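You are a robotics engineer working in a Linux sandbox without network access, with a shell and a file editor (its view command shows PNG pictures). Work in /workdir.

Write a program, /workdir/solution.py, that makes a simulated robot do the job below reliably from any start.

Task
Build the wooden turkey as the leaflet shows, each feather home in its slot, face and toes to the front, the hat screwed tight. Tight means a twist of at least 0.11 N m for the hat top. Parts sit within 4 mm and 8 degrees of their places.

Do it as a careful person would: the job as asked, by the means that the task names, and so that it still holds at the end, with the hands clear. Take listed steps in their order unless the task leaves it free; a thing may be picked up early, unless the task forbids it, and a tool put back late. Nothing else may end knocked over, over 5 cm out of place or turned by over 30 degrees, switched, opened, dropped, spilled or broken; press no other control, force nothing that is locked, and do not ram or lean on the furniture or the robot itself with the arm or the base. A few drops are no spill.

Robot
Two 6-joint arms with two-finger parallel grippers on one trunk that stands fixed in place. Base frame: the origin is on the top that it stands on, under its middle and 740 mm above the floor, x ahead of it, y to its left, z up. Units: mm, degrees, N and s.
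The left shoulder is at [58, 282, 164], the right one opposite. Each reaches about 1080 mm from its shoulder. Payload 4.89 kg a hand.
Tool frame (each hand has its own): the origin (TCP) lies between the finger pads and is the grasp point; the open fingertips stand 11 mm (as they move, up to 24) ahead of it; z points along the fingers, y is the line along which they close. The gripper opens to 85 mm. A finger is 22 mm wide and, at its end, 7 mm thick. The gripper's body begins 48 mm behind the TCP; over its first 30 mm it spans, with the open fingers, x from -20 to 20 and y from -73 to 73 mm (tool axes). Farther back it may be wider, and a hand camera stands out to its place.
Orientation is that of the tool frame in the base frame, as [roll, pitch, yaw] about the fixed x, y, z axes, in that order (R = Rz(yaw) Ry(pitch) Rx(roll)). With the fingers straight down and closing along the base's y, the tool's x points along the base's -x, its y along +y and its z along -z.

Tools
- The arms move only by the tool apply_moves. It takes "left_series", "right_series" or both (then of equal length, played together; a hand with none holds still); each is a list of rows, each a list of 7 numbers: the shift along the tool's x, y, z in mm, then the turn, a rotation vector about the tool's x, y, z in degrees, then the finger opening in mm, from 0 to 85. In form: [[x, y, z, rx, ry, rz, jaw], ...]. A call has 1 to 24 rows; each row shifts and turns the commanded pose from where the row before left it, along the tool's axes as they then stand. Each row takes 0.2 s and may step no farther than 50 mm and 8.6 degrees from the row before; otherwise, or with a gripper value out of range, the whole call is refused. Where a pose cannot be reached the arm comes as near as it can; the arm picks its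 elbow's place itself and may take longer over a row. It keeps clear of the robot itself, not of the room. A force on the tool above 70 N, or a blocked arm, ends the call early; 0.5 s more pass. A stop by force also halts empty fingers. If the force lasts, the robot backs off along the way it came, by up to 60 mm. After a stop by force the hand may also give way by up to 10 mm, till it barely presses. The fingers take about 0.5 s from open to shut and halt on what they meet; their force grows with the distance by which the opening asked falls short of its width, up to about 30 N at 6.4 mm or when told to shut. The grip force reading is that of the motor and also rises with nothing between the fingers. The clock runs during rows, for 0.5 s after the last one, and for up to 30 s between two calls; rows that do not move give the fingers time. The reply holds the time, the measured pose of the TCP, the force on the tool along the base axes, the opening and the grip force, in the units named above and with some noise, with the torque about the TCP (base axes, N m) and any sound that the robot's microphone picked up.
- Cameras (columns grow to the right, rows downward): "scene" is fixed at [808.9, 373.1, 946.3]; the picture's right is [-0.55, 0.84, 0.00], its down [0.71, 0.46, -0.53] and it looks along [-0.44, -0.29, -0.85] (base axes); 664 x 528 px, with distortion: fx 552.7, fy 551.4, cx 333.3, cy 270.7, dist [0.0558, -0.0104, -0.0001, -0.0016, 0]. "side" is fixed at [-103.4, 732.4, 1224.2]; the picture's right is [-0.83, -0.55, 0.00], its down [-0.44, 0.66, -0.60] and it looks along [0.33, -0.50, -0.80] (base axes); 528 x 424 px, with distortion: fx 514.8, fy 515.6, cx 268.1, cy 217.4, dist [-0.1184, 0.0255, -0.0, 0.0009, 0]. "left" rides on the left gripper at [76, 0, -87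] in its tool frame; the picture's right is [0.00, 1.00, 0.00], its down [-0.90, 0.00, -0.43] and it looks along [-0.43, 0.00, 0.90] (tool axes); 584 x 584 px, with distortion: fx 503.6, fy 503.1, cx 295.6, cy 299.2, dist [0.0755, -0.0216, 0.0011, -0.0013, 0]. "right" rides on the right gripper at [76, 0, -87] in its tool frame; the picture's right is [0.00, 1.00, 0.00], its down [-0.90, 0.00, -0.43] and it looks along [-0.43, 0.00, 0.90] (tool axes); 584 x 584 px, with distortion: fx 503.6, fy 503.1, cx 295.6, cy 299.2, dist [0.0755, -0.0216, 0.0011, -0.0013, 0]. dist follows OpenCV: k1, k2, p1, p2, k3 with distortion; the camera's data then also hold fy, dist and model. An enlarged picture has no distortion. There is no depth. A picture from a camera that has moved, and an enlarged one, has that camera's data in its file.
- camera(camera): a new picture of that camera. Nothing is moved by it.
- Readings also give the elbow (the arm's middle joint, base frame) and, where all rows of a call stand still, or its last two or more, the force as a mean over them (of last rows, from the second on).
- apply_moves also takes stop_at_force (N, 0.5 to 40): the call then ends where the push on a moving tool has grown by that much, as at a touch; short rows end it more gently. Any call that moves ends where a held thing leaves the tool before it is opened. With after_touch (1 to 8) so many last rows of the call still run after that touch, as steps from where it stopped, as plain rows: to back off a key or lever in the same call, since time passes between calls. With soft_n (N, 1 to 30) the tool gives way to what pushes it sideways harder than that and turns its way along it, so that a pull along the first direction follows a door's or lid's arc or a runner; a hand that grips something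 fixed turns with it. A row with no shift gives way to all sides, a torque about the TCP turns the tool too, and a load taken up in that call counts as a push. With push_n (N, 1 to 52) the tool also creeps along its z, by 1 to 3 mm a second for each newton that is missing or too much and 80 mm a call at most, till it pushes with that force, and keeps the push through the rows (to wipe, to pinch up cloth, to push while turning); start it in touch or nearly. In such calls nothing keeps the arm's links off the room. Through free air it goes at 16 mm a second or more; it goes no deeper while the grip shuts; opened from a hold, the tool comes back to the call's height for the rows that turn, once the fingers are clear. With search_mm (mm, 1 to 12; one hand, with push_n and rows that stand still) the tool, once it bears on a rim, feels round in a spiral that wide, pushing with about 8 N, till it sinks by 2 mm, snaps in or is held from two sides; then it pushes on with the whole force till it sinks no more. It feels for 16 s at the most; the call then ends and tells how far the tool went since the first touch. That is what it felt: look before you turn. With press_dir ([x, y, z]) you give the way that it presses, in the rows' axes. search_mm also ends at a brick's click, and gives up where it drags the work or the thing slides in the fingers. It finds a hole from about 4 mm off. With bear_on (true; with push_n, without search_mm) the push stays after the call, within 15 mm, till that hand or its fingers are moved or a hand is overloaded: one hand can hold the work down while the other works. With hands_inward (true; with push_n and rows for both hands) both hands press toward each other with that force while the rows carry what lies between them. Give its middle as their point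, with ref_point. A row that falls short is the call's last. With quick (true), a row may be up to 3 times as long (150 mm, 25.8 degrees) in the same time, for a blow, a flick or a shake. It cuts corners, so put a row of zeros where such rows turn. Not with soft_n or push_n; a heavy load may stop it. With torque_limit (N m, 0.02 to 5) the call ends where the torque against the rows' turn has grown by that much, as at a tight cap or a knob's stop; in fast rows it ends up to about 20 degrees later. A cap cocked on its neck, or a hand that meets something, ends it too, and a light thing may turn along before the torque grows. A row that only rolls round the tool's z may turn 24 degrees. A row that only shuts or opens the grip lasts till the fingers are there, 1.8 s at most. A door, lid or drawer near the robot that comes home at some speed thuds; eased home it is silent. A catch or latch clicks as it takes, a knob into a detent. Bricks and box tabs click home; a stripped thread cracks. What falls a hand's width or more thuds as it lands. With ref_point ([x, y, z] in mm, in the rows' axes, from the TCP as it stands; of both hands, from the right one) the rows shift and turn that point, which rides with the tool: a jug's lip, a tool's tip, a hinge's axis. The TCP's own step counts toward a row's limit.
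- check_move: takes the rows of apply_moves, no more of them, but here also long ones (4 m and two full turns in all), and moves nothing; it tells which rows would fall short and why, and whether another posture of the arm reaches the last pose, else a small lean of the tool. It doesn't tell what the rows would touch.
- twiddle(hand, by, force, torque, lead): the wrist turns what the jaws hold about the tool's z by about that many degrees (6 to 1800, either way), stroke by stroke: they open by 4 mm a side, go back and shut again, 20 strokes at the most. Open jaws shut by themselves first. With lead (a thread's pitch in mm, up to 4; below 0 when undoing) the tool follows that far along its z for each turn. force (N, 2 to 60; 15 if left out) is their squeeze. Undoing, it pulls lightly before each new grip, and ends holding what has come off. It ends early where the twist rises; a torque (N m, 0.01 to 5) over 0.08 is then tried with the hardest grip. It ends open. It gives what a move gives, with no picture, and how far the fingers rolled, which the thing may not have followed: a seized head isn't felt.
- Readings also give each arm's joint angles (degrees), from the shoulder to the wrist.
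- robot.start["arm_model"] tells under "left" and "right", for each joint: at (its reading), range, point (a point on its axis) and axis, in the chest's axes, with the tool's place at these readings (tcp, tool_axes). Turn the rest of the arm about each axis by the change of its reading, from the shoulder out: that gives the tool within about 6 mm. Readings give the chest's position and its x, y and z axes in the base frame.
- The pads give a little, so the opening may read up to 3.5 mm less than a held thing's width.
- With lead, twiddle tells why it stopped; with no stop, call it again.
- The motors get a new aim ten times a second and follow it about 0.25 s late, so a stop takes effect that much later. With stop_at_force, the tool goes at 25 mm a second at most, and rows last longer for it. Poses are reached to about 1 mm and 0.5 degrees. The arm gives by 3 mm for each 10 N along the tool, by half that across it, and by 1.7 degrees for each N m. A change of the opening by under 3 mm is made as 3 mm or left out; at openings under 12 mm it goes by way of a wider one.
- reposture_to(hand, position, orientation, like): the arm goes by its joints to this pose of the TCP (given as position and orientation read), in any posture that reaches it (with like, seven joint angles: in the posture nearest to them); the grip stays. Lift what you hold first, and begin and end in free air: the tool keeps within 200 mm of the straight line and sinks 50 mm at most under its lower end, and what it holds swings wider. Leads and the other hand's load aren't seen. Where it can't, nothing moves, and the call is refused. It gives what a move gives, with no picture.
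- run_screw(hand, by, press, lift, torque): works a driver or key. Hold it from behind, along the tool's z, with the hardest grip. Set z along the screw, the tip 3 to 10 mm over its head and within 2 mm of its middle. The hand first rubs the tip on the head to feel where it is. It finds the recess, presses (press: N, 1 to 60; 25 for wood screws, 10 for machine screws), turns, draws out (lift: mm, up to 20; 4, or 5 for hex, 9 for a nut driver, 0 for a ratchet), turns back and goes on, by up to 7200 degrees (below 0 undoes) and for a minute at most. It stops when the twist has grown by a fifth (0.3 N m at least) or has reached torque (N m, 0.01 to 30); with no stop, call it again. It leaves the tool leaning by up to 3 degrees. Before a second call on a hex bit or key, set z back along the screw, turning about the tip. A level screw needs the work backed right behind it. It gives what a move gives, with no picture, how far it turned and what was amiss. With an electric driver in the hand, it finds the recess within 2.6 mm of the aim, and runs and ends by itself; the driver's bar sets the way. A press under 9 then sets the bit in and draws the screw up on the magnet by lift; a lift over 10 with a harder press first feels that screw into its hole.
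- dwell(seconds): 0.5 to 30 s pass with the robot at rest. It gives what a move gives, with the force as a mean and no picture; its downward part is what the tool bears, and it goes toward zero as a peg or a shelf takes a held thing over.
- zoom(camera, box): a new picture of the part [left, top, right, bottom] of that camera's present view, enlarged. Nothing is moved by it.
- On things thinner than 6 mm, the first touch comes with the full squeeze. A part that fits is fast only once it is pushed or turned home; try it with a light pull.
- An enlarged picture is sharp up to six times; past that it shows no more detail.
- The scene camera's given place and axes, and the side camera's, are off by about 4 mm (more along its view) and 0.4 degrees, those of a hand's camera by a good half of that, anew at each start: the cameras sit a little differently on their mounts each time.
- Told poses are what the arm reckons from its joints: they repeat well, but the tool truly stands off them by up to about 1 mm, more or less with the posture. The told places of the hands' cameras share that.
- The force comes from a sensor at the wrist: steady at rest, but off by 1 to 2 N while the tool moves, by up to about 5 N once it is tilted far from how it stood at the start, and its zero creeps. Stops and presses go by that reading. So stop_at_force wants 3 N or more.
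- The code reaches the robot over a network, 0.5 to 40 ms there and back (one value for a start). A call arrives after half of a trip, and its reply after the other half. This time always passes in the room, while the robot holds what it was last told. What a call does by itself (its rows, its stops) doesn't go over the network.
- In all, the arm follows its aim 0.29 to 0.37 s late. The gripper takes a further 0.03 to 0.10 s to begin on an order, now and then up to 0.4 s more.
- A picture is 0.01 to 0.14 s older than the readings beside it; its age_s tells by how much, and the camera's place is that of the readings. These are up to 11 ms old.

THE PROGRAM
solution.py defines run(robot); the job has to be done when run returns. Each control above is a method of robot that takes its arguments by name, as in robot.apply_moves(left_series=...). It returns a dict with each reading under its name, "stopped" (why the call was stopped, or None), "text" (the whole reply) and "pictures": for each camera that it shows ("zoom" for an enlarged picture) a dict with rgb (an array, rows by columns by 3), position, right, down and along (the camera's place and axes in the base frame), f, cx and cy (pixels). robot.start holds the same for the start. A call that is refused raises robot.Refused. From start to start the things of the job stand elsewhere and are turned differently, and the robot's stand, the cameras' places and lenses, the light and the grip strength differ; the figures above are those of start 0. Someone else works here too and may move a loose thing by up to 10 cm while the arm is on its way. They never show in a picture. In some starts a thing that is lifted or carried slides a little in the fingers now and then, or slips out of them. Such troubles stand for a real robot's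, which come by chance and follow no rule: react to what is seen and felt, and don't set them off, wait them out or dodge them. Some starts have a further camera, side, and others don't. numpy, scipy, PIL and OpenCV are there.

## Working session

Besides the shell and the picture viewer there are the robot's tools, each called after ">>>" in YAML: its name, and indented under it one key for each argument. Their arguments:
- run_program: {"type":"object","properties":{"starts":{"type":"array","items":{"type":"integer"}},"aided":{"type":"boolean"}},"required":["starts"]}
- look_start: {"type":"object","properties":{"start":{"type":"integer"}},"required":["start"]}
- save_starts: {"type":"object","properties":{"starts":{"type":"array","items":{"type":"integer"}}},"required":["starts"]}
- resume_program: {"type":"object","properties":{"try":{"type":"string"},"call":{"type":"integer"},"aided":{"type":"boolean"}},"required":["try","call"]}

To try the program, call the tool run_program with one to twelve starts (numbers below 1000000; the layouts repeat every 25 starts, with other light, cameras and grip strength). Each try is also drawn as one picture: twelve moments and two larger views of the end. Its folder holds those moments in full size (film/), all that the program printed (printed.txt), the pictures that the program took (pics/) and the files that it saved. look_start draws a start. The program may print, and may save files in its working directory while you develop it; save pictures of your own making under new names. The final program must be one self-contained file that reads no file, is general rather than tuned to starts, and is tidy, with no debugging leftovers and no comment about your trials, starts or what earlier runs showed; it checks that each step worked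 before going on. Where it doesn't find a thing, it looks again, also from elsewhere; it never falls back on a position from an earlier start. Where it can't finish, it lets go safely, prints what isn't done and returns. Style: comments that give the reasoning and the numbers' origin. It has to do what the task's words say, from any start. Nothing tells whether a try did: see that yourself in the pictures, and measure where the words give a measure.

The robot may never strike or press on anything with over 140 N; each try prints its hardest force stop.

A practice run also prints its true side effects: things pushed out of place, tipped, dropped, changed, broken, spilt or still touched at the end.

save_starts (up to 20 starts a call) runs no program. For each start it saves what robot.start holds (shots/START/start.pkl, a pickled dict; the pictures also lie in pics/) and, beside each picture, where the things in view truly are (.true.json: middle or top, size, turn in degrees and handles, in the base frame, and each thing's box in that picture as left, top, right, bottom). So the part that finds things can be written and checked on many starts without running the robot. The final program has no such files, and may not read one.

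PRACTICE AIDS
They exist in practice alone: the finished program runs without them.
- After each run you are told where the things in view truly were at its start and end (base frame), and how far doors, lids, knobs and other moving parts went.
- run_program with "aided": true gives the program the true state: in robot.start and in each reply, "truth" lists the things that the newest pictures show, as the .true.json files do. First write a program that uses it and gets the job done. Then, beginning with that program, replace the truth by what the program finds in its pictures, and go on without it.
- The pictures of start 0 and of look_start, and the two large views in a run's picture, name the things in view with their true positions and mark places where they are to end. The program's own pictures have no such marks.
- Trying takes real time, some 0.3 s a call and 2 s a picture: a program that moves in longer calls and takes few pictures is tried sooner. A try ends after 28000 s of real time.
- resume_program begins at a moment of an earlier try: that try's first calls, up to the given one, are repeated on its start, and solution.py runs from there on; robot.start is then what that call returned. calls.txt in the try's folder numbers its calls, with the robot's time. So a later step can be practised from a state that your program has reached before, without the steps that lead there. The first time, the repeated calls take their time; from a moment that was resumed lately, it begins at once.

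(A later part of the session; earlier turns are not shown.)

```bash
cd /workdir && ls && wc -l src/* && cat mk.sh lg.sh rs.sh devlog.py ed.py
```

```text
devlog.py
dims.py
drv.py
drv2.py
dv.py
e1.py
ed.py
kin.py
lg.sh
lib0.py
mk.sh
mont.py
ov.py
pics
pr.sh
rect.py
rs.sh
runs
shots
sim.py
solution.py
src
src_v1
src_v2
start0
t1.py
t10.py
t11.py
t12.py
t13.py
t14.py
t15.py
t16.py
t2.py
t20.py
t21.py
t22.py
t23.py
t24.py
t25.py
t26.py
t27.py
t28.py
t3.py
t30.py
t31.py
t32.py
t33.py
t34.py
t35.py
t36.py
t37.py
t38.py
t39.py
t4.py
t40.py
t41.py
t42.py
t43.py
t5.py
t6.py
t7.py
t8.py
t9.py
v
vw.py
why.py
x1.py
x2.py
x3.py
x4.py
x5.py
    80 src/a_head.py
    97 src/b_kin.py
   111 src/c_shapes.py
   174 src/d_things.py
   125 src/d_z_robot.py
   212 src/e_vision.py
   162 src/f_search.py
   135 src/g_clear.py
   174 src/h_rig.py
   166 src/i_scene.py
   274 src/j_plan.py
   142 src/k_job.py
   333 src/l_build.py
  2185 total
#!/bin/bash
cd /workdir; cat src/*.py "$@" > solution.py; python3 -m pyflakes solution.py 2>/dev/null | head; python3 -c "import ast;ast.parse(open('solution.py').read())"
#!/bin/bash
# lg.sh RUN[_startS] [from] [to]: the log between two calls
r=$1; case $r in *_*) d=$(printf %03d ${r%_*})_start${r#*_};; *) d=$(printf %03d $r)_*;; esac
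awk -v a=${2:-0} -v b=${3:-99999} '{n=substr($1,2)+0} n>=a && n<=b' /workdir/runs/$d/log.txt | cut -c1-${W:-200}
#!/bin/bash
# rs.sh RUN[_S] CALL [extras]: solution that resumes from the state saved at that call
cd /workdir; r=$1; case $r in *_*) d=$(printf %03d ${r%_*})_start${r#*_};; *) d=$(printf %03d $r)_*;; esac
f=$(ls runs/$d/state$(printf %04d $2).pkl) || exit 1
python3 -c "print('RESUME=($2,%r)'%open('$f','rb').read())" > /tmp/resume.py; shift; shift; ./mk.sh /tmp/resume.py devlog.py "$@"


# ======== dev logging
import pickle,time as _time,traceback,sys
np.set_printoptions(precision=1,suppress=True,linewidth=200)
G={'n':0,'calls':0,'t':0,'B':None,'cpu':_time.process_time(),'f':open('log.txt','w'),'base':0}
def log(*a): print(f"[{G['calls']} {G['t']:.0f}s]",*a,file=G['f'],flush=True)
_print=print
def print(*a,**k):
    if 'file' not in k: log('SAY',*a); a=(f"[{G['calls']}]",)+a
    _print(*a,**k)
_call=Rig.call
def call(self,control,**kw):
    r=_call(self,control,**kw); G['calls']+=1; G['t']=r.get('time',G['t']); G['last']=r
    if 'left_position' in r:
        ex=[l for l in r['text'].split('\n') if l.strip() and not l.startswith(('left_','right_','chest','time','head','truth')) and 'joints allow' not in l]
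        ex=[l.replace('the force on the tool changed by as much as was asked','TOUCH').replace('; the commanded pose is now the measured one','')[:300] for l in ex]
        if ex and control not in('camera','zoom') and not(len(ex)==1 and 'TOUCH' in ex[0]): log('  !',control,' | '.join(ex))
    if r.get('truth'): G['truth']=r['truth']
    return r
Rig.call=call
def state(B):
    T=B.scene.things
    ref=lambda c: None if c is None else c.hand if isinstance(c,Arm) else T.index(c)
    return dict(things=[(t.kind.name,t.local,ref(t.carrier),t.built,t.missing) for t in T],region=B.scene.region,surveys=B.surveys,
      votes={T.index(k):v for k,v in B.scene.votes.items()},
      arms={a.hand:dict(pose=a.pose,joints=a.joints,width=a.width,jaw=a.jaw,lens=a.lens,mount=a.mount,white=a.white,load=ref(a.load),load_width=a.load_width,tries=a.tries,unsure=a.unsure,way_out=a.way_out) for a in B.arms})
def restore(B,s):
    T=B.scene.things; K={t.kind.name:t.kind for t in T}
    ref=lambda c: None if c is None else B.rig.arms[c] if isinstance(c,str) else T[c]
    for t,(n,l,c,b,m) in zip(T,s['things']): t.kind,t.local,t.carrier,t.built,t.missing=K[n],l,ref(c),b,m
    B.scene.region,B.surveys=s['region'],s['surveys']; B.scene.votes={T[k]:v for k,v in s['votes'].items()}
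    for a in B.arms:
        a.__dict__.update({k:v for k,v in s['arms'][a.hand].items() if k not in('pose','joints','width','aim','camera')}); a.load=ref(a.load)
        if 'whites' in s: a.white=s['whites'][a.hand]
_look=Rig.look
def look(self,arm,points=None,masked=True):
    v=_look(self,arm,points,masked); v.n=G['calls']; B=G['B']
    d=dict(rgb=cv2.imencode('.jpg',v.rgb,[1,96])[1],f=v.f,centre=v.centre,pose=v.pose,white=v.white,depth=cv2.imencode('.png',np.clip(v.depth,0,65535).astype(np.uint16))[1],hand=arm.hand,tool=arm.pose,width=arm.width,zoom=points is not None,
           things=[(t.kind.name,t.pose,'arm' if isinstance(t.carrier,Arm) else t.carrier and t.carrier.kind.name,t.built) for t in B.scene.known()],truth=G.get('truth'),state=state(B))
    pickle.dump(d,open(f'view{v.n:04d}.pkl','wb')); return v
Rig.look=look
def wrap(cls,name,show):
    f=getattr(cls,name)
    def g(self,*a,**k):
        pre=show(self,a,None,True)
        r=f(self,*a,**k); s=show(self,a,r,pre)
        if s: log(s)
        return r
    setattr(cls,name,g)
def P3(T): return f"({T[0,3]:.0f},{T[1,3]:.0f},{T[2,3]:.0f};{yaw_of(T):.0f}"+(f" up{T[2,2]:.2f})" if T[2,2]<.99 else ")")
wrap(Scene,'search',lambda s,a,r,p: None if p is True else f" search {a[0].kind.name} {r.match:.2f} {P3(r.pose) if r.pose is not None else ''} views {len(a[1])}")
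_scored=Scene.scored
def scored(self,thing,fit,views):
    r=_scored(self,thing,fit,views); G['score']=f'{fit.match:.2f} n{fit.count:.0f} s{r.match:.2f}'; return r
Scene.scored=scored
_fit_pose=fit_pose
def fit_pose(shape,pose,views,doubt,screens=(),reach=4.0,finest=0.25,frame=None):
    r=_fit_pose(shape,pose,views,doubt,screens,reach,finest,frame)
    c=sys._getframe(1); c=c.f_back if c.f_code.co_name=='<genexpr>' else c
    if c.f_code.co_name in('sight','show') and (frame is not None or c.f_code.co_name=='show' or gap(pose,r.pose)[0]>1.5):
        F=pose if frame is None else frame
        log(f"  {c.f_code.co_name} {'thing' if frame is not None else 'other'} {r.match:.2f} n{r.count:.0f}",step_between(F,r.pose@inv(pose)@F),f'tip {gap(pose,r.pose)[0]:.1f}')
    return r
wrap(Scene,'follow',lambda s,a,r,p: a[0].pose if p is True else f"  follow {a[0].kind.name} {r} {G['score']} {step_between(p,a[0].pose)[[0,1,5]]}")
wrap(Scene,'in_seat',lambda s,a,r,p: None if p is True else f"  in seat {a[0].kind.name} {r.match:.2f} n{r.count:.0f} {step_between(a[1][0],r.pose)}")
wrap(Builder,'show',lambda s,a,r,p: a[0].load.local if p is True else f"  SHOWN {step_between(np.eye(4),a[0].load.local@inv(p))}")
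wrap(Builder,'sink',lambda s,a,r,p: None if p is True else f"  sink {a[1].name} to {a[2]:.0f}: {r:.1f}")
wrap(Builder,'look_for',lambda s,a,r,p: log('LOOK FOR',a[0].kind.name) if p is True else f"  looked: missing {a[0].missing} {P3(a[0].pose) if a[0].base.local is not None else ''}")
wrap(Rig,'feel',lambda s,a,r,p: None if p is True else f"  feel short {r:.1f} F {a[0].force}")
wrap(Rig,'holds_twist',lambda s,a,r,p: None if p is True else f"  holds twist {r}")
wrap(Rig,'set_jaw',lambda s,a,r,p: a[0].twist if p is True else f"  jaw {a[1]:.0f} -> {a[0].width} twist before {p:.2f}")
wrap(Worker,'way',lambda s,a,r,p: _time.process_time() if p is True else (f"  way {a[0].hand} {None if r is None else len(r)} {_time.process_time()-p:.1f}s" if r is None or len(r)>3 else None))
_reach=Builder.reach
def reach(self,plan):
    log('PICK',plan.thing.kind.name,plan.arm.hand,P3(plan.thing.pose),f"for {plan.seat.name} grip cost {plan.grip.cost:.1f} w {plan.grip.width} open {plan.opening} cpu {_time.process_time()-G['cpu']:.0f}"); return _reach(self,plan)
Builder.reach=reach
_advance=Builder.advance
def advance(self,whim):
    pickle.dump(state(self),open(f"state{G['calls']:04d}.pkl",'wb')); return _advance(self,whim)
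Builder.advance=advance
_init=Builder.__init__
def init(self,robot):
    _init(self,robot); G['B']=self
    if 'RESUME' in globals():
        restore(self,pickle.loads(RESUME[1])); G['calls']=RESUME[0]
Builder.__init__=init
wrap(Rig,'calibrate',lambda s,a,r,p: None if p is True else f" lens {a[0].hand} {step_between(np.eye(4),a[0].lens)}")
def sub(f,a,b,n=1):
    import glob
    f=glob.glob('/workdir/src/'+f+'*.py')[0] if not f.endswith('.py') else '/workdir/'+f
    s=open(f).read(); assert s.count(a)>=1,(f,a); assert n==0 or s.count(a)==1,('many',f,a); open(f,'w').write(s.replace(a,b))
```

```bash
cd /workdir && cat src/l_build.py
```

```text
# ---------------------------------------------------------------- building

HOME = 3.3  # a part that stops farther out of its seat than this has not gone in; 4 mm are allowed
TIGHT = 0.16  # N m; the 0.11 that is asked, and a margin for the torque reading's noise of 0.02
LEAD = 1.0  # the stud's thread is M6
SHOWING = shift(440, 110, 470) @ DOWN  # where the left hand holds a thing up to the right one's camera
PATIENCE = 14  # so many tries are spent on one part


class Builder(Worker):

    def __init__(self, robot):
        super().__init__(robot)
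        self.steps = turkey(self.scene.stand)
        self.sought = set()  # what has been looked for since the last part went in
        self.inspected = False

    def open_seats(self):
        """The seats that are still empty, step by step."""
        filled = {thing.built for thing in self.scene.things}
        steps = [[seat for seat in step if seat.name not in filled] for step in self.steps]
        return [step for step in steps if step]

    # Looking at the work

    def check_site(self, arm, thing):
        """Looks at a thing that is about to be touched, and at what stands round it."""
        views, before = [self.rig.look(arm)], thing.pose
        if not self.scene.follow(thing.base, views):
            thing.base.missing = True
            raise Setback(f"the {thing.base.kind.name} is not where it was")
        if max(gap(before, thing.pose)) > 12:
            raise Setback(f"the {thing.base.kind.name} has been moved")
        for stray in self.scene.strays(views[0], [thing.base, *self.sought]):
            stray.missing = True
            raise Setback(f"the {stray.kind.name} is not where it was")
        return views

    def show(self, arm):
        """Lets the other hand look from the side at how a thing has slid and turned between the pads."""
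        thing, viewer = arm.load, self.idle(arm)
        flip = np.eye(4) if arm.hand == "left" else MIRROR
        self.travel(arm, flip @ SHOWING @ flip)
        self.travel(viewer, flip @ aimed_at(apply(SHOWING, [0, 0, 40]), 300, 90, 70) @ flip)
        if gap(arm.pose, flip @ SHOWING @ flip)[0] > 20:
            raise Setback("the arms were in each other's way")
        fingers = Shape(gripper_solids(arm.opening)[:4])
        nearby = np.vstack([thing.corners, apply(arm.pose, block((-30, 30), (0,), (-25, 45)))])
        views = [self.rig.look(viewer, nearby, masked=False)]
        # With the fingers measured in the same picture, the errors of the two arms cancel.
        tool = fit_pose(fingers, arm.pose, views, [1.5, 0.1, 1.5, 0.1, 0.3, 0.1], [(thing.kind.shape, thing.pose)]).pose
        shape, screens = thing.kind.shape, [(fingers, tool)]
        starts = [tool @ thing.local] + [
            slide_onto_edges(shape, tool @ thing.local, views, screens, 15, tool @ turn(x=90), range(low, low + 30, 3))
            for low in (-45, -15, 15)]
        fit = best_of(fit_pose(shape, start, views, [4, 0.05, 4, 0.1, 6, 0.1], screens, frame=tool) for start in starts)
        if fit.match > 0.3:
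            thing.local = inv(tool) @ fit.pose
        arm.unsure = False

    def sight(self, arm, seat):
        """Measures the held thing and its seat in the same pictures, so that the camera's errors cancel."""
        thing, carrier = arm.load, seat.carrier
        views = self.check_site(arm, carrier) if carrier else [self.rig.look(arm)]
        mouth = apply(seat.at(seat.entry), thing.kind.shape.middle * [1, 1, 0] + block((-25, 25), (-25, 25), (0,)))
        views.append(self.rig.look(arm, np.vstack([thing.corners, mouth])))
        # One camera tells badly how far off a thing is and how it leans, so these are taken from the grip.
        doubt = [0.6, 0.5, 0.05, 0.6, 0.1, 0.7] if thing.kind in FEATHERS else [2, 0.5, 0.01, 0.05, 0.05, 3]
        fit = fit_pose(thing.kind.shape, thing.pose, views, doubt, self.scene.screens([thing]), 3.0, 0.2, arm.pose)
        if arm.tries == 1 and (fit.match < 0.25 or gap(fit.pose, thing.pose)[0] > 3.5):
            arm.unsure = True
            raise Setback(f"the {thing.kind.name} has shifted in the fingers")
        thing.put(fit.pose, arm)
        if carrier:
            fit = fit_pose(carrier.kind.shape, carrier.pose, views, [3, 3, 0.3, 0.1, 0.1, 1.5],
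                           self.scene.screens([carrier]), 2.5, 0.2)
            carrier.put(fit.pose)

    def confirm(self, thing, seat, views, within=HOME):
        """Tells whether the views show a thing in a seat, and notes whether it is home, within so many mm."""
        heights = np.arange(0, seat.entry + 1, 5)
        fit = self.scene.in_seat(thing, [seat.at(height) for height in heights[:4]], views)
        if fit.match < SURE:
            fit = self.scene.in_seat(thing, [seat.at(height) for height in heights], views)
        if fit.match > FOUND:
            height = seat.height_of(fit.pose)
            thing.put(seat.at(0 if height < within else height), seat.carrier)
            thing.built = seat.name if height < within and (thing.built or not seat.screwed) else None
        return fit.match > FOUND

    def look_for(self, thing):
        """Looks for a thing where it was, then round about there, then all over the table."""
        self.sought.add(thing)
        scene, shape = self.scene, thing.kind.shape
        if thing.base.local is not None:
            views = self.look_down_on(thing.middle, shape.radius + NUDGE / 2, best_lean=45 if thing.carrier else 0)
            if thing.carrier:
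                seat = Seat(thing.kind, thing.carrier, thing.local)
                seat = next((seat for step in self.steps for seat in step if seat.kind is thing.kind
                             and gap(seat.at(0), thing.pose)[0] < 5), seat)
                if scene.follow(thing.base, views[:1]) and self.confirm(thing, seat, views):
                    return
            elif scene.follow(thing, views):
                return
            thing.built = None
            if self.find(thing, views, thing.middle[:2] + [[-2 * NUDGE], [2 * NUDGE]], thing.kind.rests):
                return
        views = [view for arm in self.arms for view in self.survey(arm)]
        if self.find(thing, views, TABLE, thing.kind.rests) and thing in scene.racks:
            scene.sort_feathers(thing, views)

    # Taking and putting

    def back_out(self, arm):
        """Notes what the fingers have lost, and leaves a tight place by the way the hand came in."""
        if arm.load and arm.width < arm.load_width - 3:
            thing, arm.load = arm.load, None
            thing.put(on_table(*thing.middle[:2]) @ thing.kind.rests[-1])
            thing.missing = True
            self.sought.discard(thing)
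            self.rig.set_jaw(arm, OPEN)
        if arm.way_out:
            out, clear = arm.way_out
            self.rig.glide(arm, shift(*out * max((clear - arm.pose)[:3, 3] @ out, 0)) @ arm.pose)
            arm.way_out = None

    def reach(self, plan):
        """Brings the open fingers round a thing, looking from above and again from close by."""
        arm, thing, grip, rig = plan.arm, plan.thing, plan.grip, self.rig
        arm.jaw, way, kind = plan.opening, way_to_grip(thing, grip), thing.kind
        self.travel(arm, way[-1], way[:1])
        arm.way_out = thing.out, way[-1]
        views = self.check_site(arm, thing)
        if thing.carrier in self.scene.racks:
            self.scene.sort_feathers(thing.carrier, views)
            thing.missing = self.scene.in_seat(thing, [thing.pose], views).match < GONE
            if thing.missing or thing.kind is not kind:
                raise Setback(f"the {kind.name} is not in that hole")
        tips = apply(thing.pose @ grip.tool, np.vstack(pad_solids(plan.opening))) @ thing.out
        height = min((thing.corners @ thing.out).max() - tips.min() + 10, HOVER)
        rig.glide(arm, shift(*height * thing.out) @ thing.pose @ grip.tool)
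        self.check_site(arm, thing)
        if rig.feel(arm, thing.pose @ grip.tool) > 3:
            thing.missing = True
            raise Setback(f"the fingers met something on their way to the {kind.name}")

    def pick(self, plan):
        arm, thing = plan.arm, plan.thing
        self.reach(plan)
        self.rig.set_jaw(arm, 0)
        if abs(arm.width - plan.grip.width) > 4:
            self.rig.set_jaw(arm, plan.opening)
            thing.missing = True
            raise Setback(f"the fingers missed the {thing.kind.name}")
        arm.load, arm.load_width, arm.tries, arm.unsure = thing, arm.width, 0, False
        thing.carrier, thing.local = arm, inv(plan.grip.tool)
        self.back_out(arm)

    def sink(self, arm, seat, height):
        """Lowers the held thing into its seat, down to that height if it can. Returns where it ended."""
        def push(force, start=None):
            left = seat.height_of(arm.load.pose) - height
            if left > 1:  # a thing that can be taken all the way is pushed till it bears
                goal = shift(*-(left + (0 if height else 4)) * seat.out) @ (arm.pose if start is None else start)
                self.rig.feel(arm, goal, force, start)
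            return seat.height_of(arm.load.pose)

        out = push(TOUCH, seat.at(seat.height_of(arm.load.pose)) @ inv(arm.load.local))
        # A feather would turn in the fingers rather than slide over the rim.
        for rim in seat.rims if seat.name and seat.kind not in FEATHERS else ():
            # The hat's thread begins 3.5 mm inside it; there it stops till it is turned.
            if rim - (1.7 if seat.screwed else 3.5) < out < rim + 3.5:
                self.rig.find_hole(arm, seat.out)
                out = push(TOUCH)
        return push(PUSH) if out < seat.rims[-1] - 3.5 and not seat.screwed else out

    def insert(self, arm, seat):
        thing, rig = arm.load, self.rig
        arm.tries += 1

        def tool_at(height):
            return seat.at(height) @ inv(thing.local)

        sweep = [tool_at(0) @ turn(z=roll) for roll in (-70, 70) if seat.screwed]
        self.travel(arm, tool_at(seat.entry + STAND_OFF), [tool_at(seat.spare), *sweep])
        arm.way_out = seat.out, tool_at(seat.entry + STAND_OFF)
        for height in (12, 9):
            self.sight(arm, seat)
            release = Planner(self.scene, [arm]).release_height(arm.hand, thing, inv(thing.local), arm.load_width, seat, 0)
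            if release is None or postures_at(arm.hand, seat, inv(thing.local)) is None:
                raise Setback(f"there is no room to put in the {thing.kind.name} as it is held")
            rig.glide(arm, tool_at(seat.entry + height))
        out = self.sink(arm, seat, release[0])
        if out > (seat.entry - 1.7 if seat.screwed else seat.spare + HOME) or arm.width < arm.load_width - 3:
            arm.unsure = True
            raise Setback(f"the {thing.kind.name} did not go in")
        arm.load = None
        thing.put(seat.at(0), seat.carrier)
        thing.missing = True
        if seat.screwed:
            return self.screw(arm, thing, seat)
        rig.set_jaw(arm, arm.load_width + LET_GO)
        self.back_out(arm)
        if seat.carrier:
            # Seen from the end, heights tell badly. What was felt to go home need only still be there;
            # what seems to sit high gets another look from the side.
            views = self.check_site(arm, thing) + [rig.look(arm, thing.corners)]
            self.confirm(thing, seat, views, 3 * HOME if abs(out) < HOME else HOME)
            thing.missing = seat.height_of(thing.pose) > 1 or thing.missing

    def screw(self, arm, hat, seat):
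        """Screws down the hat, round which the fingers stand, till it holds the twist."""
        hat.missing = True
        for _ in range(6):  # the thread is some 6 turns long
            self.rig.twiddle(arm, 900, TIGHT, LEAD)
            views = self.check_site(arm, hat) + [self.rig.look(arm, hat.corners)]
            if not self.confirm(hat, seat, views, 1.5 * HOME):
                hat.missing = True
                raise Setback("the hat has come off the stud")
            if self.rig.holds_twist(arm, TIGHT - 0.02):
                if seat.height_of(hat.pose) < HOME:
                    hat.built = seat.name
                    return self.back_out(arm)
                self.rig.twiddle(arm, -360, TIGHT * 2, -LEAD)  # it binds too early: free it and start anew
        raise Setback("the hat does not get tight")

    # The job

    def inspect(self):
        """Looks the finished turkey over; what is not in its seat any more counts as missing."""
        scene = self.scene
        views = self.look_down_on(scene.stand.middle, 170)
        scene.follow(scene.stand, views[:1])
        for thing in scene.riders(scene.stand):
            if scene.shows_well(thing, views[0]):
                thing.missing = scene.in_seat(thing, [thing.pose], views).match < GONE
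        self.inspected = True

    def advance(self, whim):
        """Does the next thing that the job calls for. Tells whether all is done."""
        scene = self.scene
        for arm in self.arms:
            self.back_out(arm)
        if not self.surveys:
            self.look_round()
        wanted = [seat.kind for step in self.open_seats()[:1] for seat in step]
        needed = [scene.stand] + [each for thing in scene.things if thing.kind in wanted for each in (thing, thing.base)]
        for thing in scene.things:
            if thing.missing and (thing in needed or thing not in self.sought):
                self.look_for(thing)
        if scene.stand.missing:
            raise Setback("the stand is not to be seen")
        if not self.open_seats():
            done = self.inspected
            if not done:
                self.inspect()
            return done
        step, planner = self.open_seats()[0], Planner(scene, self.arms, whim)
        holder = next((arm for arm in self.arms if arm.load), None)
        if holder:
            self.put_down(holder, planner, step if holder.tries < 4 else [])
        else:
            self.fetch(planner, step)
        return False

    def put_down(self, arm, planner, seats):
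        """Takes the held thing to one of the seats, or else to where it can be gripped anew."""
        thing = arm.load
        if arm.unsure:
            self.show(arm)
        choices = chain([[way for seat in seats if seat.kind is thing.kind for way in seat.turns()]],
                        *(planner.stops_for(thing, rest) for rest in thing.kind.rests))
        seat = next(filter(None, (planner.seat_for_load(arm, choice) for choice in choices)), None)
        if seat is None:
            raise Setback(f"there is no place to put the {thing.kind.name}")
        self.insert(arm, seat)

    def fetch(self, planner, step):
        """Takes a part to one of the step's seats, if need be by way of a stop."""
        def parts(seat):
            return [thing for thing in self.scene.known()
                    if thing.kind is seat.kind and not (thing.built or thing.missing or thing.base.missing)]

        for seat in step:
            for hat in parts(seat) if seat.screwed else ():
                plan = planner.best([hat], [seat]) if hat.carrier else None
                if plan:
                    self.reach(plan)
                    return self.screw(plan.arm, hat, seat)
        plans = chain((planner.best(parts(seat), seat.turns()) for seat in step),
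                      (planner.by_way_of(thing, seat.turns()) for seat in step for thing in parts(seat)))
        plan = next(filter(None, plans), None)
        if plan is None:
            raise Setback(f"there is no way yet to mount the {step[0].name}")
        self.pick(plan)
        if plan.arm.load:
            self.insert(plan.arm, plan.seat)

    def build(self):
        """Works till the turkey is finished, or one part has used up its tries."""
        tries, fewest = 0, math.inf
        while tries < PATIENCE:
            try:
                if self.advance(whim=0.7 * tries):
                    return
            except Setback as setback:
                print(f"Trying again: {setback}.")
            left = sum(map(len, self.open_seats()))
            tries += 1
            if left < fewest:
                tries, fewest = 0, left
                self.sought.clear()

    def leave(self):
        """Sets down what is still held, and takes both hands up and away."""
        for arm in self.arms:
            with suppress(Setback):
                self.back_out(arm)
                if arm.load:
                    self.put_down(arm, Planner(self.scene, self.arms), [])
            with suppress(Setback):
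                self.back_out(arm)
                self.park(arm, self.idle(arm).balls)


def run(robot):
    builder = Builder(robot)
    builder.build()
    builder.leave()
    left = [seat.name for step in builder.open_seats() for seat in step]
    print("Not done: " + ", ".join(left) + "." if left else "The turkey is built and its hat is tight.")
```

```bash
cd /workdir && cat src/g_clear.py src/h_rig.py src/k_job.py
```

```text
# ---------------------------------------------------------------- keeping clear

FAR = 30.0  # distances are not reckoned beyond this
ON_THE_WAY = 16.0  # kept free between places: the arm lags and so cuts corners
AT_WORK = 1.5  # kept free on the slow, straight way to a grip or a seat
LEVERS = np.radians([750, 750, 550, 350, 350, 150])  # mm of the hand for a degree of each joint
CHAIRS = (Shape([block((700, 1200), (-900, 900), (-50, 250))], pitch=500.0), np.eye(4))
# An idle arm stands upright with its hand high, turned to wherever it is out of the way.
PARKED = [np.array([heading, lean, 50.0 - lean, 90.0, 90.0, 0.0])
          for lean in (-5.0, -25.0) for heading in (0, -25, 25, -50, 50, -75, 75, -100, 100)]


def robot_balls(hand, joints):
    """Balls round an arm and its hand, as wide as the robot keeps off itself, and the tool's poses."""
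    balls, tools = arm_balls(hand, joints)
    return np.concatenate([balls + PADDING, hand_balls(tools)], 1), tools


def ball_gap(a, b):
    """The least distance between two sets of balls, for each posture."""
    squares = (np.sum(a[..., :3] ** 2, -1)[..., None] + np.sum(b[..., :3] ** 2, -1)[..., None, :]
               - 2 * a[..., :3] @ b[..., :3].swapaxes(-1, -2))
    return (np.sqrt(abs(squares)) - a[..., 3, None] - b[..., None, :, 3]).min((-1, -2))


@lru_cache(None)
def shape_lumps(shape):
    return lumped(surface_points(shape.corners, 8.0))


class Room:
    """All that one arm has to keep clear of: things as (shape, pose), and the robot itself."""

    def __init__(self, hand, obstacles, idle_joints=None):
        self.hand = hand
        self.shapes, poses = zip(CHAIRS, *obstacles)
        self.backs = np.array([inv(pose) for pose in poses])
        self.lows, self.highs = (np.array([getattr(shape, end) for shape in self.shapes])[:, None]
                                 for end in ("low", "high"))
        self.fixed = np.vstack([MAST, PEDESTALS[other(hand)]])
        if idle_joints is not None:
            self.fixed = np.vstack([self.fixed, robot_balls(other(hand), idle_joints)[0][0]])

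    def slack(self, joints, lumps, load=NO_LUMPS):
        """For each posture, the least distance to anything.

        lumps are the gripper's surface and load the held thing's, both in the tool frame."""
        balls, tools = robot_balls(self.hand, joints)
        lumps = np.vstack([load, lumps])
        middles = lumps.mean(1)
        bounds = with_radii(placed(tools, middles), np.linalg.norm(lumps - middles[:, None], axis=2).max(1))
        balls = np.concatenate([balls, bounds[:, :len(load)]], 1)
        own = [ball_gap(balls, self.fixed), ball_gap(balls[:, WRIST_BALL - 5:], PEDESTALS[self.hand]),
               ball_gap(balls[:, WRIST_BALL + 5:], balls[:, :ELBOW_BALL]),
               ball_gap(balls[:, HAND_BALL:], balls[:, ELBOW_BALL:WRIST_BALL])]
        links = balls[:, :HAND_BALL] - PADDING + [0, 0, 0, 5]
        lowest = (tools[:, 2, :3] @ lumps.reshape(-1, 3).T).min(1) + tools[:, 2, 3]
        # The fingertips may come right down to the table.
        slack = np.min([lowest + AT_WORK, (links[..., 2] - links[..., 3]).min(1), np.min(own, 0) - SELF_MARGIN], 0)
        slack = np.minimum(slack, np.minimum(wrist_ahead(joints) - LEAST_AHEAD, FAR))
        # Only what comes near a thing's bounding box is looked at closely.
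        bounds = np.concatenate([bounds, links], 1)
        local = placed(self.backs, bounds[..., :3].reshape(-1, 3))
        boxed = np.linalg.norm(local - np.clip(local, self.lows, self.highs), axis=2) - bounds[..., 3].ravel()
        boxed = boxed.reshape(-1, *bounds.shape[:2])
        for index in np.argsort(boxed.min((1, 2))):
            shape, back = self.shapes[index], self.backs[index]
            posture, ball = np.nonzero(boxed[index] < slack[:, None])
            if len(ball):
                near = bounds[posture, ball]
                distance = shape.distance(apply(back, near[:, :3])) - near[:, 3]
                fine = (ball < len(lumps)) & (distance < slack[posture])
                poses = back @ tools[posture[fine]]
                points = lumps[ball[fine]] @ poses[:, :3, :3].swapaxes(1, 2) + poses[:, None, :3, 3]
                distance[fine] = shape.distance(points).min(1)
                np.minimum.at(slack, posture, distance)
        return slack


def travel(change):
    """Roughly how far the hand goes for a change of the joints."""
    return np.linalg.norm(change * LEVERS, axis=-1)


def route(room, start, goal, lumps, load):
    """Postures from start to goal with free ways between them, or None.

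    It is the shortest way over a growing set of way points; only the legs of the way that is
    shortest so far are checked."""
    ends = np.array([start, goal])
    at_ends = room.slack(ends, lumps, load)
    if at_ends[1] < 0:
        return None

    def is_free(postures):
        # Near an end that lies in a tight place, the margin grows from what it is there.
        need = (at_ends - 1 + 0.1 * travel(postures[:, None] - ends)).min(1)
        return room.slack(postures, lumps, load) >= np.minimum(need, ON_THE_WAY)

    def leg_is_free(a, b):
        postures = np.linspace(a, b, 2 + int(travel(b - a) / 14))
        return all(is_free(postures[first::4]).all() for first in (2, 0, 1, 3) if first < len(postures))

    tools = forward(room.hand, ends)[1]
    fresh = [inverse(room.hand, shift(z=up) @ tool) for tool in tools for up in (50, 110, 200, 320)]
    fresh += [inverse(room.hand, tool @ shift(z=-back)) for tool in tools for back in (60, 140)]
    fresh = [posture for posture in fresh if posture is not None]
    nodes, known, dice = ends, {}, np.random.default_rng(0)
    for spread in (8, 15, 25, 35):
        fresh += [np.r_[a[0], b[1:]] for a in ends for b in (*ends, PARKED[0], (a + PARKED[0]) / 2)]
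        fresh += list(start + np.outer(dice.uniform(-0.1, 1.1, 30), goal - start)
                      + dice.normal([0, -0.6, -0.4, 0, 0, 0], 1, (30, 6)) * spread)
        fresh = np.unique(np.clip(fresh, JOINT_LOW, JOINT_HIGH), axis=0)
        nodes, fresh = np.vstack([nodes, fresh[is_free(fresh)]]), []
        costs = travel(nodes[:, None] - nodes) + 60  # each halt costs some time
        for (a, b), free in known.items():
            costs[a, b] = costs[a, b] if free else 0
        for _ in range(120):
            before = dijkstra(costs, indices=1, return_predecessors=True)[1]
            way = [0]
            while before[way[-1]] >= 0:
                way.append(before[way[-1]])
            if way == [0]:
                break
            for a, b in zip(way, way[1:]):
                if (a, b) not in known:
                    known[a, b] = known[b, a] = leg_is_free(nodes[a], nodes[b])
                if not known[a, b]:
                    costs[a, b] = costs[b, a] = 0
                    break
            else:
                return nodes[way]
    return None


# ---------------------------------------------------------------- the robot

ROW_SHIFT, ROW_TURN = 46.0, 8.2  # a little under what one row may step
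TOUCH = 5.0  # N; above the force reading's error in motion, and too little to shift the stand
PUSH = 8.0  # N; enough for the friction in a seat; the stand slides from about 11 N sideways
OPEN = 85


class Setback(Exception):
    """A step went wrong; the job may still be done by looking again and trying anew."""


class Arm:
    def __init__(self, hand, reply):
        self.hand = hand
        self.read(reply)
        self.jaw = OPEN  # the commanded opening
        view = View.of(reply["pictures"][hand])
        self.mount = inv(self.pose) @ view.pose  # its camera in the tool frame, as told
        self.f, self.centre, self.size = view.f, view.centre, view.size.min()
        self.lens = np.eye(4)  # from the camera's told pose to its true one
        self.white = np.log(np.full(3, 170.0))  # the table's colour as that camera saw it last
        self.load = None  # the thing in the fingers
        self.load_width = 0.0
        self.tries = 0  # how often it has tried to put in its load
        self.unsure = False  # the load may not sit in the fingers as it was last measured
        self.way_out = None  # in a tight place: the direction out of it, and a pose that is clear

    def read(self, reply):
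        self.pose = shift(*reply[f"{self.hand}_position"])
        self.pose[:3, :3] = Rotation.from_euler("xyz", reply[f"{self.hand}_orientation"], degrees=True).as_matrix()
        self.joints = np.delete(reply[f"{self.hand}_joint angles"], 2)
        self.width = reply[f"{self.hand}_grip_width"]
        self.force = np.array(reply[f"{self.hand}_contact_force"])
        self.twist = -np.dot(reply[f"{self.hand}_torque"], self.pose[:3, 2])  # against a roll about z

    @property
    def balls(self):
        return robot_balls(self.hand, self.joints)[0][0]

    @property
    def opening(self):
        return int(np.clip(round(self.width), 0, OPEN))


def straight(a, b, row_shift=ROW_SHIFT, row_turn=ROW_TURN):
    """The poses of the rows on the straight way from a to b."""
    step = step_between(a, b)
    count = math.ceil(max(np.linalg.norm(step[:3]) / row_shift, np.linalg.norm(step[3:]) / row_turn, 1))
    return [a @ stepped(step * (row + 1) / count) for row in range(count)]


def by_joints(hand, a, b):
    """The poses of the rows that turn all joints evenly from posture a to posture b."""
    fine = forward(hand, np.linspace(a, b, 200))[1]
    moves = np.linalg.norm(np.diff(fine[:, :3, 3], axis=0), axis=1) / ROW_SHIFT
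    turns = np.degrees(np.diff(fine[:, :3, :3], axis=0).reshape(-1, 9))
    done = np.r_[0, np.cumsum(np.maximum(moves, np.linalg.norm(turns, axis=1) / math.sqrt(2) / ROW_TURN) + 1e-6)]
    shares = np.interp(np.linspace(0, done[-1], math.ceil(done[-1]) + 1), done, np.linspace(0, 1, 200))
    return list(forward(hand, a + np.outer(shares[1:], b - a))[1])


class Rig:
    """The robot's controls, in terms of poses and views."""

    def __init__(self, robot):
        self.robot = robot
        self.arms = {hand: Arm(hand, robot.start) for hand in HANDS}

    def call(self, control, **arguments):
        try:
            reply = getattr(self.robot, control)(**arguments)
        except self.robot.Refused as refusal:
            raise Setback(f"{control} was refused: {refusal}") from None
        if "left_position" in reply:
            for arm in self.arms.values():
                arm.read(reply)
        return reply

    def follow(self, arm, poses, **options):
        """Moves through the poses, one row each. Returns why it stopped early, or None.

        The rows are reckoned from the measured pose, so each call also makes up for the last one's error."""
        rows = [[*map(float, step_between(a, b)), float(arm.jaw)] for a, b in zip([arm.pose, *poses], poses)]
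        for first in range(0, len(rows), 24):
            reply = self.call("apply_moves", **{f"{arm.hand}_series": rows[first:first + 24]}, **options)
            if reply["stopped"]:
                return reply["stopped"]
        return None

    def move(self, arm, poses):
        """Moves through free air, and makes sure that the hand got there."""
        stopped = self.follow(arm, [*poses, poses[-1]])
        distance, angle = gap(poses[-1], arm.pose)
        if stopped or distance > 15 or angle > 5:
            raise Setback(f"the {arm.hand} arm did not get through: {stopped or 'it fell short'}")

    def glide(self, arm, pose, row_shift=20.0):
        self.move(arm, straight(arm.pose, pose, row_shift, 5.0))

    def feel(self, arm, pose, force=TOUCH, start=None):
        """Goes straight toward a pose, from start if given, till it touches something. Returns how far short it ends."""
        poses = straight(arm.pose, pose, 5.0, 2.0) if start is None else [start, *straight(start, pose, 5.0, 2.0)]
        self.follow(arm, poses, stop_at_force=force)
        return gap(arm.pose, pose)[0]

    def find_hole(self, arm, out):
        """Feels round for the hole whose rim the held thing bears on; out is the way out of that hole."""
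        # Pressing along a tilted tool instead of along the hole would drag the stand.
        press = [float(value) for value in -out @ arm.pose[:3, :3]]
        self.follow(arm, [arm.pose] * 2, push_n=PUSH, search_mm=3, press_dir=press)

    def set_jaw(self, arm, opening):
        arm.jaw = int(np.clip(opening, 0, OPEN))
        self.follow(arm, [arm.pose])

    def twiddle(self, arm, by, torque, lead):
        self.call("twiddle", hand=arm.hand, by=by, torque=torque, lead=lead)
        arm.jaw = arm.opening

    def holds_twist(self, arm, torque):
        """Grips what is between the open fingers, and tells whether it bears that twist at rest."""
        opening = arm.jaw
        self.set_jaw(arm, 0)
        self.follow(arm, [arm.pose] * 2)
        before = arm.twist
        # A tight hat takes up about 0.1 N m for each degree.
        for _ in range(5):
            self.follow(arm, [arm.pose @ turn(z=1.0)] * 3)
            if arm.twist - before > torque:
                break
        holds = arm.twist - before > torque
        self.set_jaw(arm, opening)
        return holds

    def calibrate(self, arm, views):
        """Finds where the hand's camera truly sits from its views of the open pads, and corrects these views."""
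        # In the mean of the views only the fingers stay sharp.
        still = [View(np.mean([view.rgb for view in views], 0), arm.f, arm.centre, arm.mount)]
        pads = pads_shape(OPEN)
        # The pads' long edges fit at any depth, so several are tried.
        fit = best_of(fit_pose(pads, slide_onto_edges(pads, shift(z=depth), still, (), 6, shift(), [0]), still,
                               [3, 3, 3, 0.03, 0.03, 0.3], reach=1.5, finest=0.1, frame=arm.mount)
                      for depth in range(-12, 13, 2))
        arm.lens = inv(arm.mount) @ inv(fit.pose) @ arm.mount
        for view in views:
            view.pose = view.pose @ arm.lens

    def look(self, arm, points=None, masked=True):
        """A view from the hand: the whole picture, or an enlarged one that holds the points."""
        if points is None:
            view = View.of(self.call("camera", camera=arm.hand)["pictures"][arm.hand])
        else:
            local = apply(inv(arm.pose @ arm.mount @ arm.lens), points)
            pixels = arm.f * local[:, :2] / np.maximum(local[:, 2:], 20) + arm.centre
            # A sixth of the picture is as sharp as it gets.
            size = int(np.clip(np.ptp(pixels, axis=0).max() + 24, 98, arm.size))
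            corner = np.clip((pixels.min(0) + pixels.max(0) - size) / 2, 0, arm.size - size).astype(int)
            box = [*map(int, corner), *map(int, corner + size)]
            view = View.of(self.call("zoom", camera=arm.hand, box=box)["pictures"]["zoom"])
        view.pose = view.pose @ arm.lens
        if masked:
            idle = self.arms[other(arm.hand)]
            balls = [MAST, *PEDESTALS.values(), arm_balls(idle.hand, idle.joints)[0][0], hand_balls(idle.pose[None])[0],
                     arm_balls(arm.hand, arm.joints)[0][0, :WRIST_BALL + 5]]
            fingers = gripper_solids(arm.opening)[:FINGER_SOLIDS]
            view.note_robot(np.vstack(balls), [apply(arm.pose, solid) for solid in fingers])
        if points is None:
            view.note_white(arm.white)
            arm.white = view.white
        view.white = arm.white
        return view


# ---------------------------------------------------------------- getting about and looking

# Camera places and targets that show the left half of the table; the right arm takes their
# mirror images. The hand stays well above the cards, which are the tallest things at 265 mm.
SURVEY = [((400, 250, 640), (230, 280, 0), 0), ((260, 130, 600), (480, 170, 0), 0),
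          ((200, 120, 600), (60, 190, 0), -60), ((330, 300, 620), (520, 480, 0), 0),
          ((420, 330, 620), (250, 560, 0), 0)]
ABOVE_ALL = 330.0


def load_lumps(arm):
    return apply(arm.load.local, shape_lumps(arm.load.kind.shape)) if arm.load else NO_LUMPS


class Worker:
    """Takes the hands about the table, and keeps the scene up to date with their cameras."""

    def __init__(self, robot):
        self.rig, self.scene = Rig(robot), Scene()
        self.arms = list(self.rig.arms.values())
        self.surveys = 0

    def idle(self, arm):
        return self.rig.arms[other(arm.hand)]

    def way(self, arm, goal):
        room = Room(arm.hand, self.scene.obstacles([arm.load]), self.idle(arm).joints)
        lumps = np.vstack([gripper_lumps(opening, 10) for opening in {arm.opening, arm.opening if arm.load else arm.jaw}])
        return route(room, arm.joints, goal, lumps, load_lumps(arm))

    def has_room(self, arm, postures):
        room = Room(arm.hand, self.scene.obstacles([arm.load]))
        return room.slack(postures, gripper_lumps(OPEN, 12), load_lumps(arm)) > 5

    def go(self, arm, way):
        poses = []
        for a, b in zip(way, way[1:]):
            poses += poses[-1:] * 2 + by_joints(arm.hand, a, b)  # it halts at each corner
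        self.rig.move(arm, poses)

    def park(self, arm, keep_free):
        """Parks an arm up to 50 mm clear of the balls keep_free. Tells whether that worked."""
        spots = np.array(PARKED)
        gaps = np.minimum(ball_gap(robot_balls(arm.hand, spots)[0], keep_free), 50)
        free = self.has_room(arm, spots) & (gaps > SELF_MARGIN)
        # An arm that is turned toward the middle is soon in the way again.
        for index in np.lexsort((travel(spots - arm.joints) + 15 * np.maximum(spots[:, 0], 0), -gaps)):
            way = self.way(arm, spots[index]) if free[index] else None
            if way is not None:
                self.go(arm, way)
                return True
        return False

    def travel(self, arm, pose, then=(), sight=np.zeros((0, 4))):
        """Takes a hand to a pose, with the other arm out of the way of that and of the poses then."""
        postures = postures_for(arm.hand, [pose, *then])
        if postures is None:
            raise Setback(f"the {arm.hand} arm cannot reach there")
        idle = self.idle(arm)
        keep_free = np.vstack([*robot_balls(arm.hand, postures)[0], sight])
        for attempt in range(3):
            if attempt == 2:  # the arms may each stand in the other's way
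                self.park(arm, robot_balls(idle.hand, np.array([idle.joints, *PARKED[:5]]))[0].reshape(-1, 4))
            passed = robot_balls(arm.hand, np.linspace(arm.joints, postures[0], 6))[0].reshape(-1, 4)
            for needed in [np.vstack([keep_free, passed])] * (attempt > 0) + [keep_free]:
                is_clear = attempt == 0 and ball_gap(idle.balls, needed) > 40 and idle.pose[2, 3] > ABOVE_ALL
                if is_clear or self.park(idle, needed):
                    break
            way = self.way(arm, postures[0]) if ball_gap(idle.balls, keep_free) > SELF_MARGIN else None
            if way is not None:
                return self.go(arm, way)
        raise Setback(f"the {arm.hand} arm finds no free way")

    def survey(self, arm):
        """Views of an arm's half of the table; a later survey takes them from somewhat other places."""
        views = []
        for eye, target, heading in SURVEY:
            for spread in (min(self.surveys // 2, 2) * 50, 0):
                pose = looking(eye + self.scene.dice.normal(0, spread, 3) * [1, 1, 0], target, heading)
                pose = pose if arm.hand == "left" else MIRROR @ pose @ MIRROR
                posture = inverse(arm.hand, pose)
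                if posture is not None and self.has_room(arm, [posture])[0]:
                    self.travel(arm, pose)
                    views.append(self.rig.look(arm))
                    break
        self.surveys += 1
        return views

    def look_down_on(self, point, size, earlier=(), best_lean=0):
        """A whole and an enlarged view of a place from above all things, from elsewhere than the earlier views."""
        eyes = np.array([view.pose[:3, 3] for view in earlier] + [np.full(3, 1e4)])
        screens = [(shape, inv(pose)) for shape, pose in self.scene.screens()
                   if shape.distance(apply(inv(pose), point)) > 30]
        options = []
        for arm, heading, lean in product(self.arms, range(0, 360, 30), (5, 20, 35, 48)):
            pose = aimed_at(point, (ABOVE_ALL + 130 - point[2]) / math.cos(math.radians(lean)), heading, lean)
            posture = inverse(arm.hand, pose)
            if posture is not None:
                eye = apply(pose, CAMERA_AT)
                sight = beads(point + [0, 0, 25], eye, 12, 20)[:-4]
                hidden = sum(shape.hides(apply(back, eye), apply(back, point[None] + [0, 0, 5]))[0]
                             for shape, back in screens)
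                own = np.vstack([MAST, arm_balls(arm.hand, posture)[0][0, :WRIST_BALL + 5]])
                hidden += (ball_gap(own, sight) < 0) + 0.5 * bool(arm.load)
                cost = (5 * hidden + 3 * np.exp(-np.linalg.norm(eyes - eye, axis=1) / 120).sum() + abs(lean - best_lean) / 20
                        + travel(posture - arm.joints) / 2000 + strain(posture[None]) + 0.3 * self.scene.dice.random())
                options.append((cost, arm, pose, posture, sight))
        for _, arm, pose, posture, sight in sorted(options, key=lambda option: option[0]):
            if self.has_room(arm, [posture])[0]:
                self.travel(arm, pose, sight=sight)
                return [self.rig.look(arm), self.rig.look(arm, point + block(*[(-size, size)] * 2, (0, 1)))]
        return []

    def find(self, thing, views, region, rests=(np.eye(4),)):
        """Searches the views for a thing, and adds views of the likeliest places till it is sure."""
        closer = []
        for looks in range(4):
            fit = self.scene.search(thing, views + closer, region, rests, 4 + 2 * looks)
            if fit.match > SURE or fit.pose is None or looks == 3:
                break
            shape = thing.kind.shape
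            closer += self.look_down_on(apply(fit.pose, shape.middle), shape.radius + 40, closer[::2])
        if fit.match > FOUND:
            thing.put(settled(thing.kind.shape, fit.pose))
        return fit.match > FOUND

    def look_round(self):
        for arm in self.arms:
            self.rig.glide(arm, shift(z=max(450 - arm.pose[2, 3], 0)) @ arm.pose, ROW_SHIFT)
        views = []
        for arm in self.arms:
            own = self.survey(arm)
            self.rig.calibrate(arm, own)
            views += own
        self.scene.region = table_bounds(views)
        for thing in self.scene.loose:
            self.find(thing, views, TABLE)
        for rack in self.scene.racks:
            if not rack.missing:
                self.scene.sort_feathers(rack, views)
```

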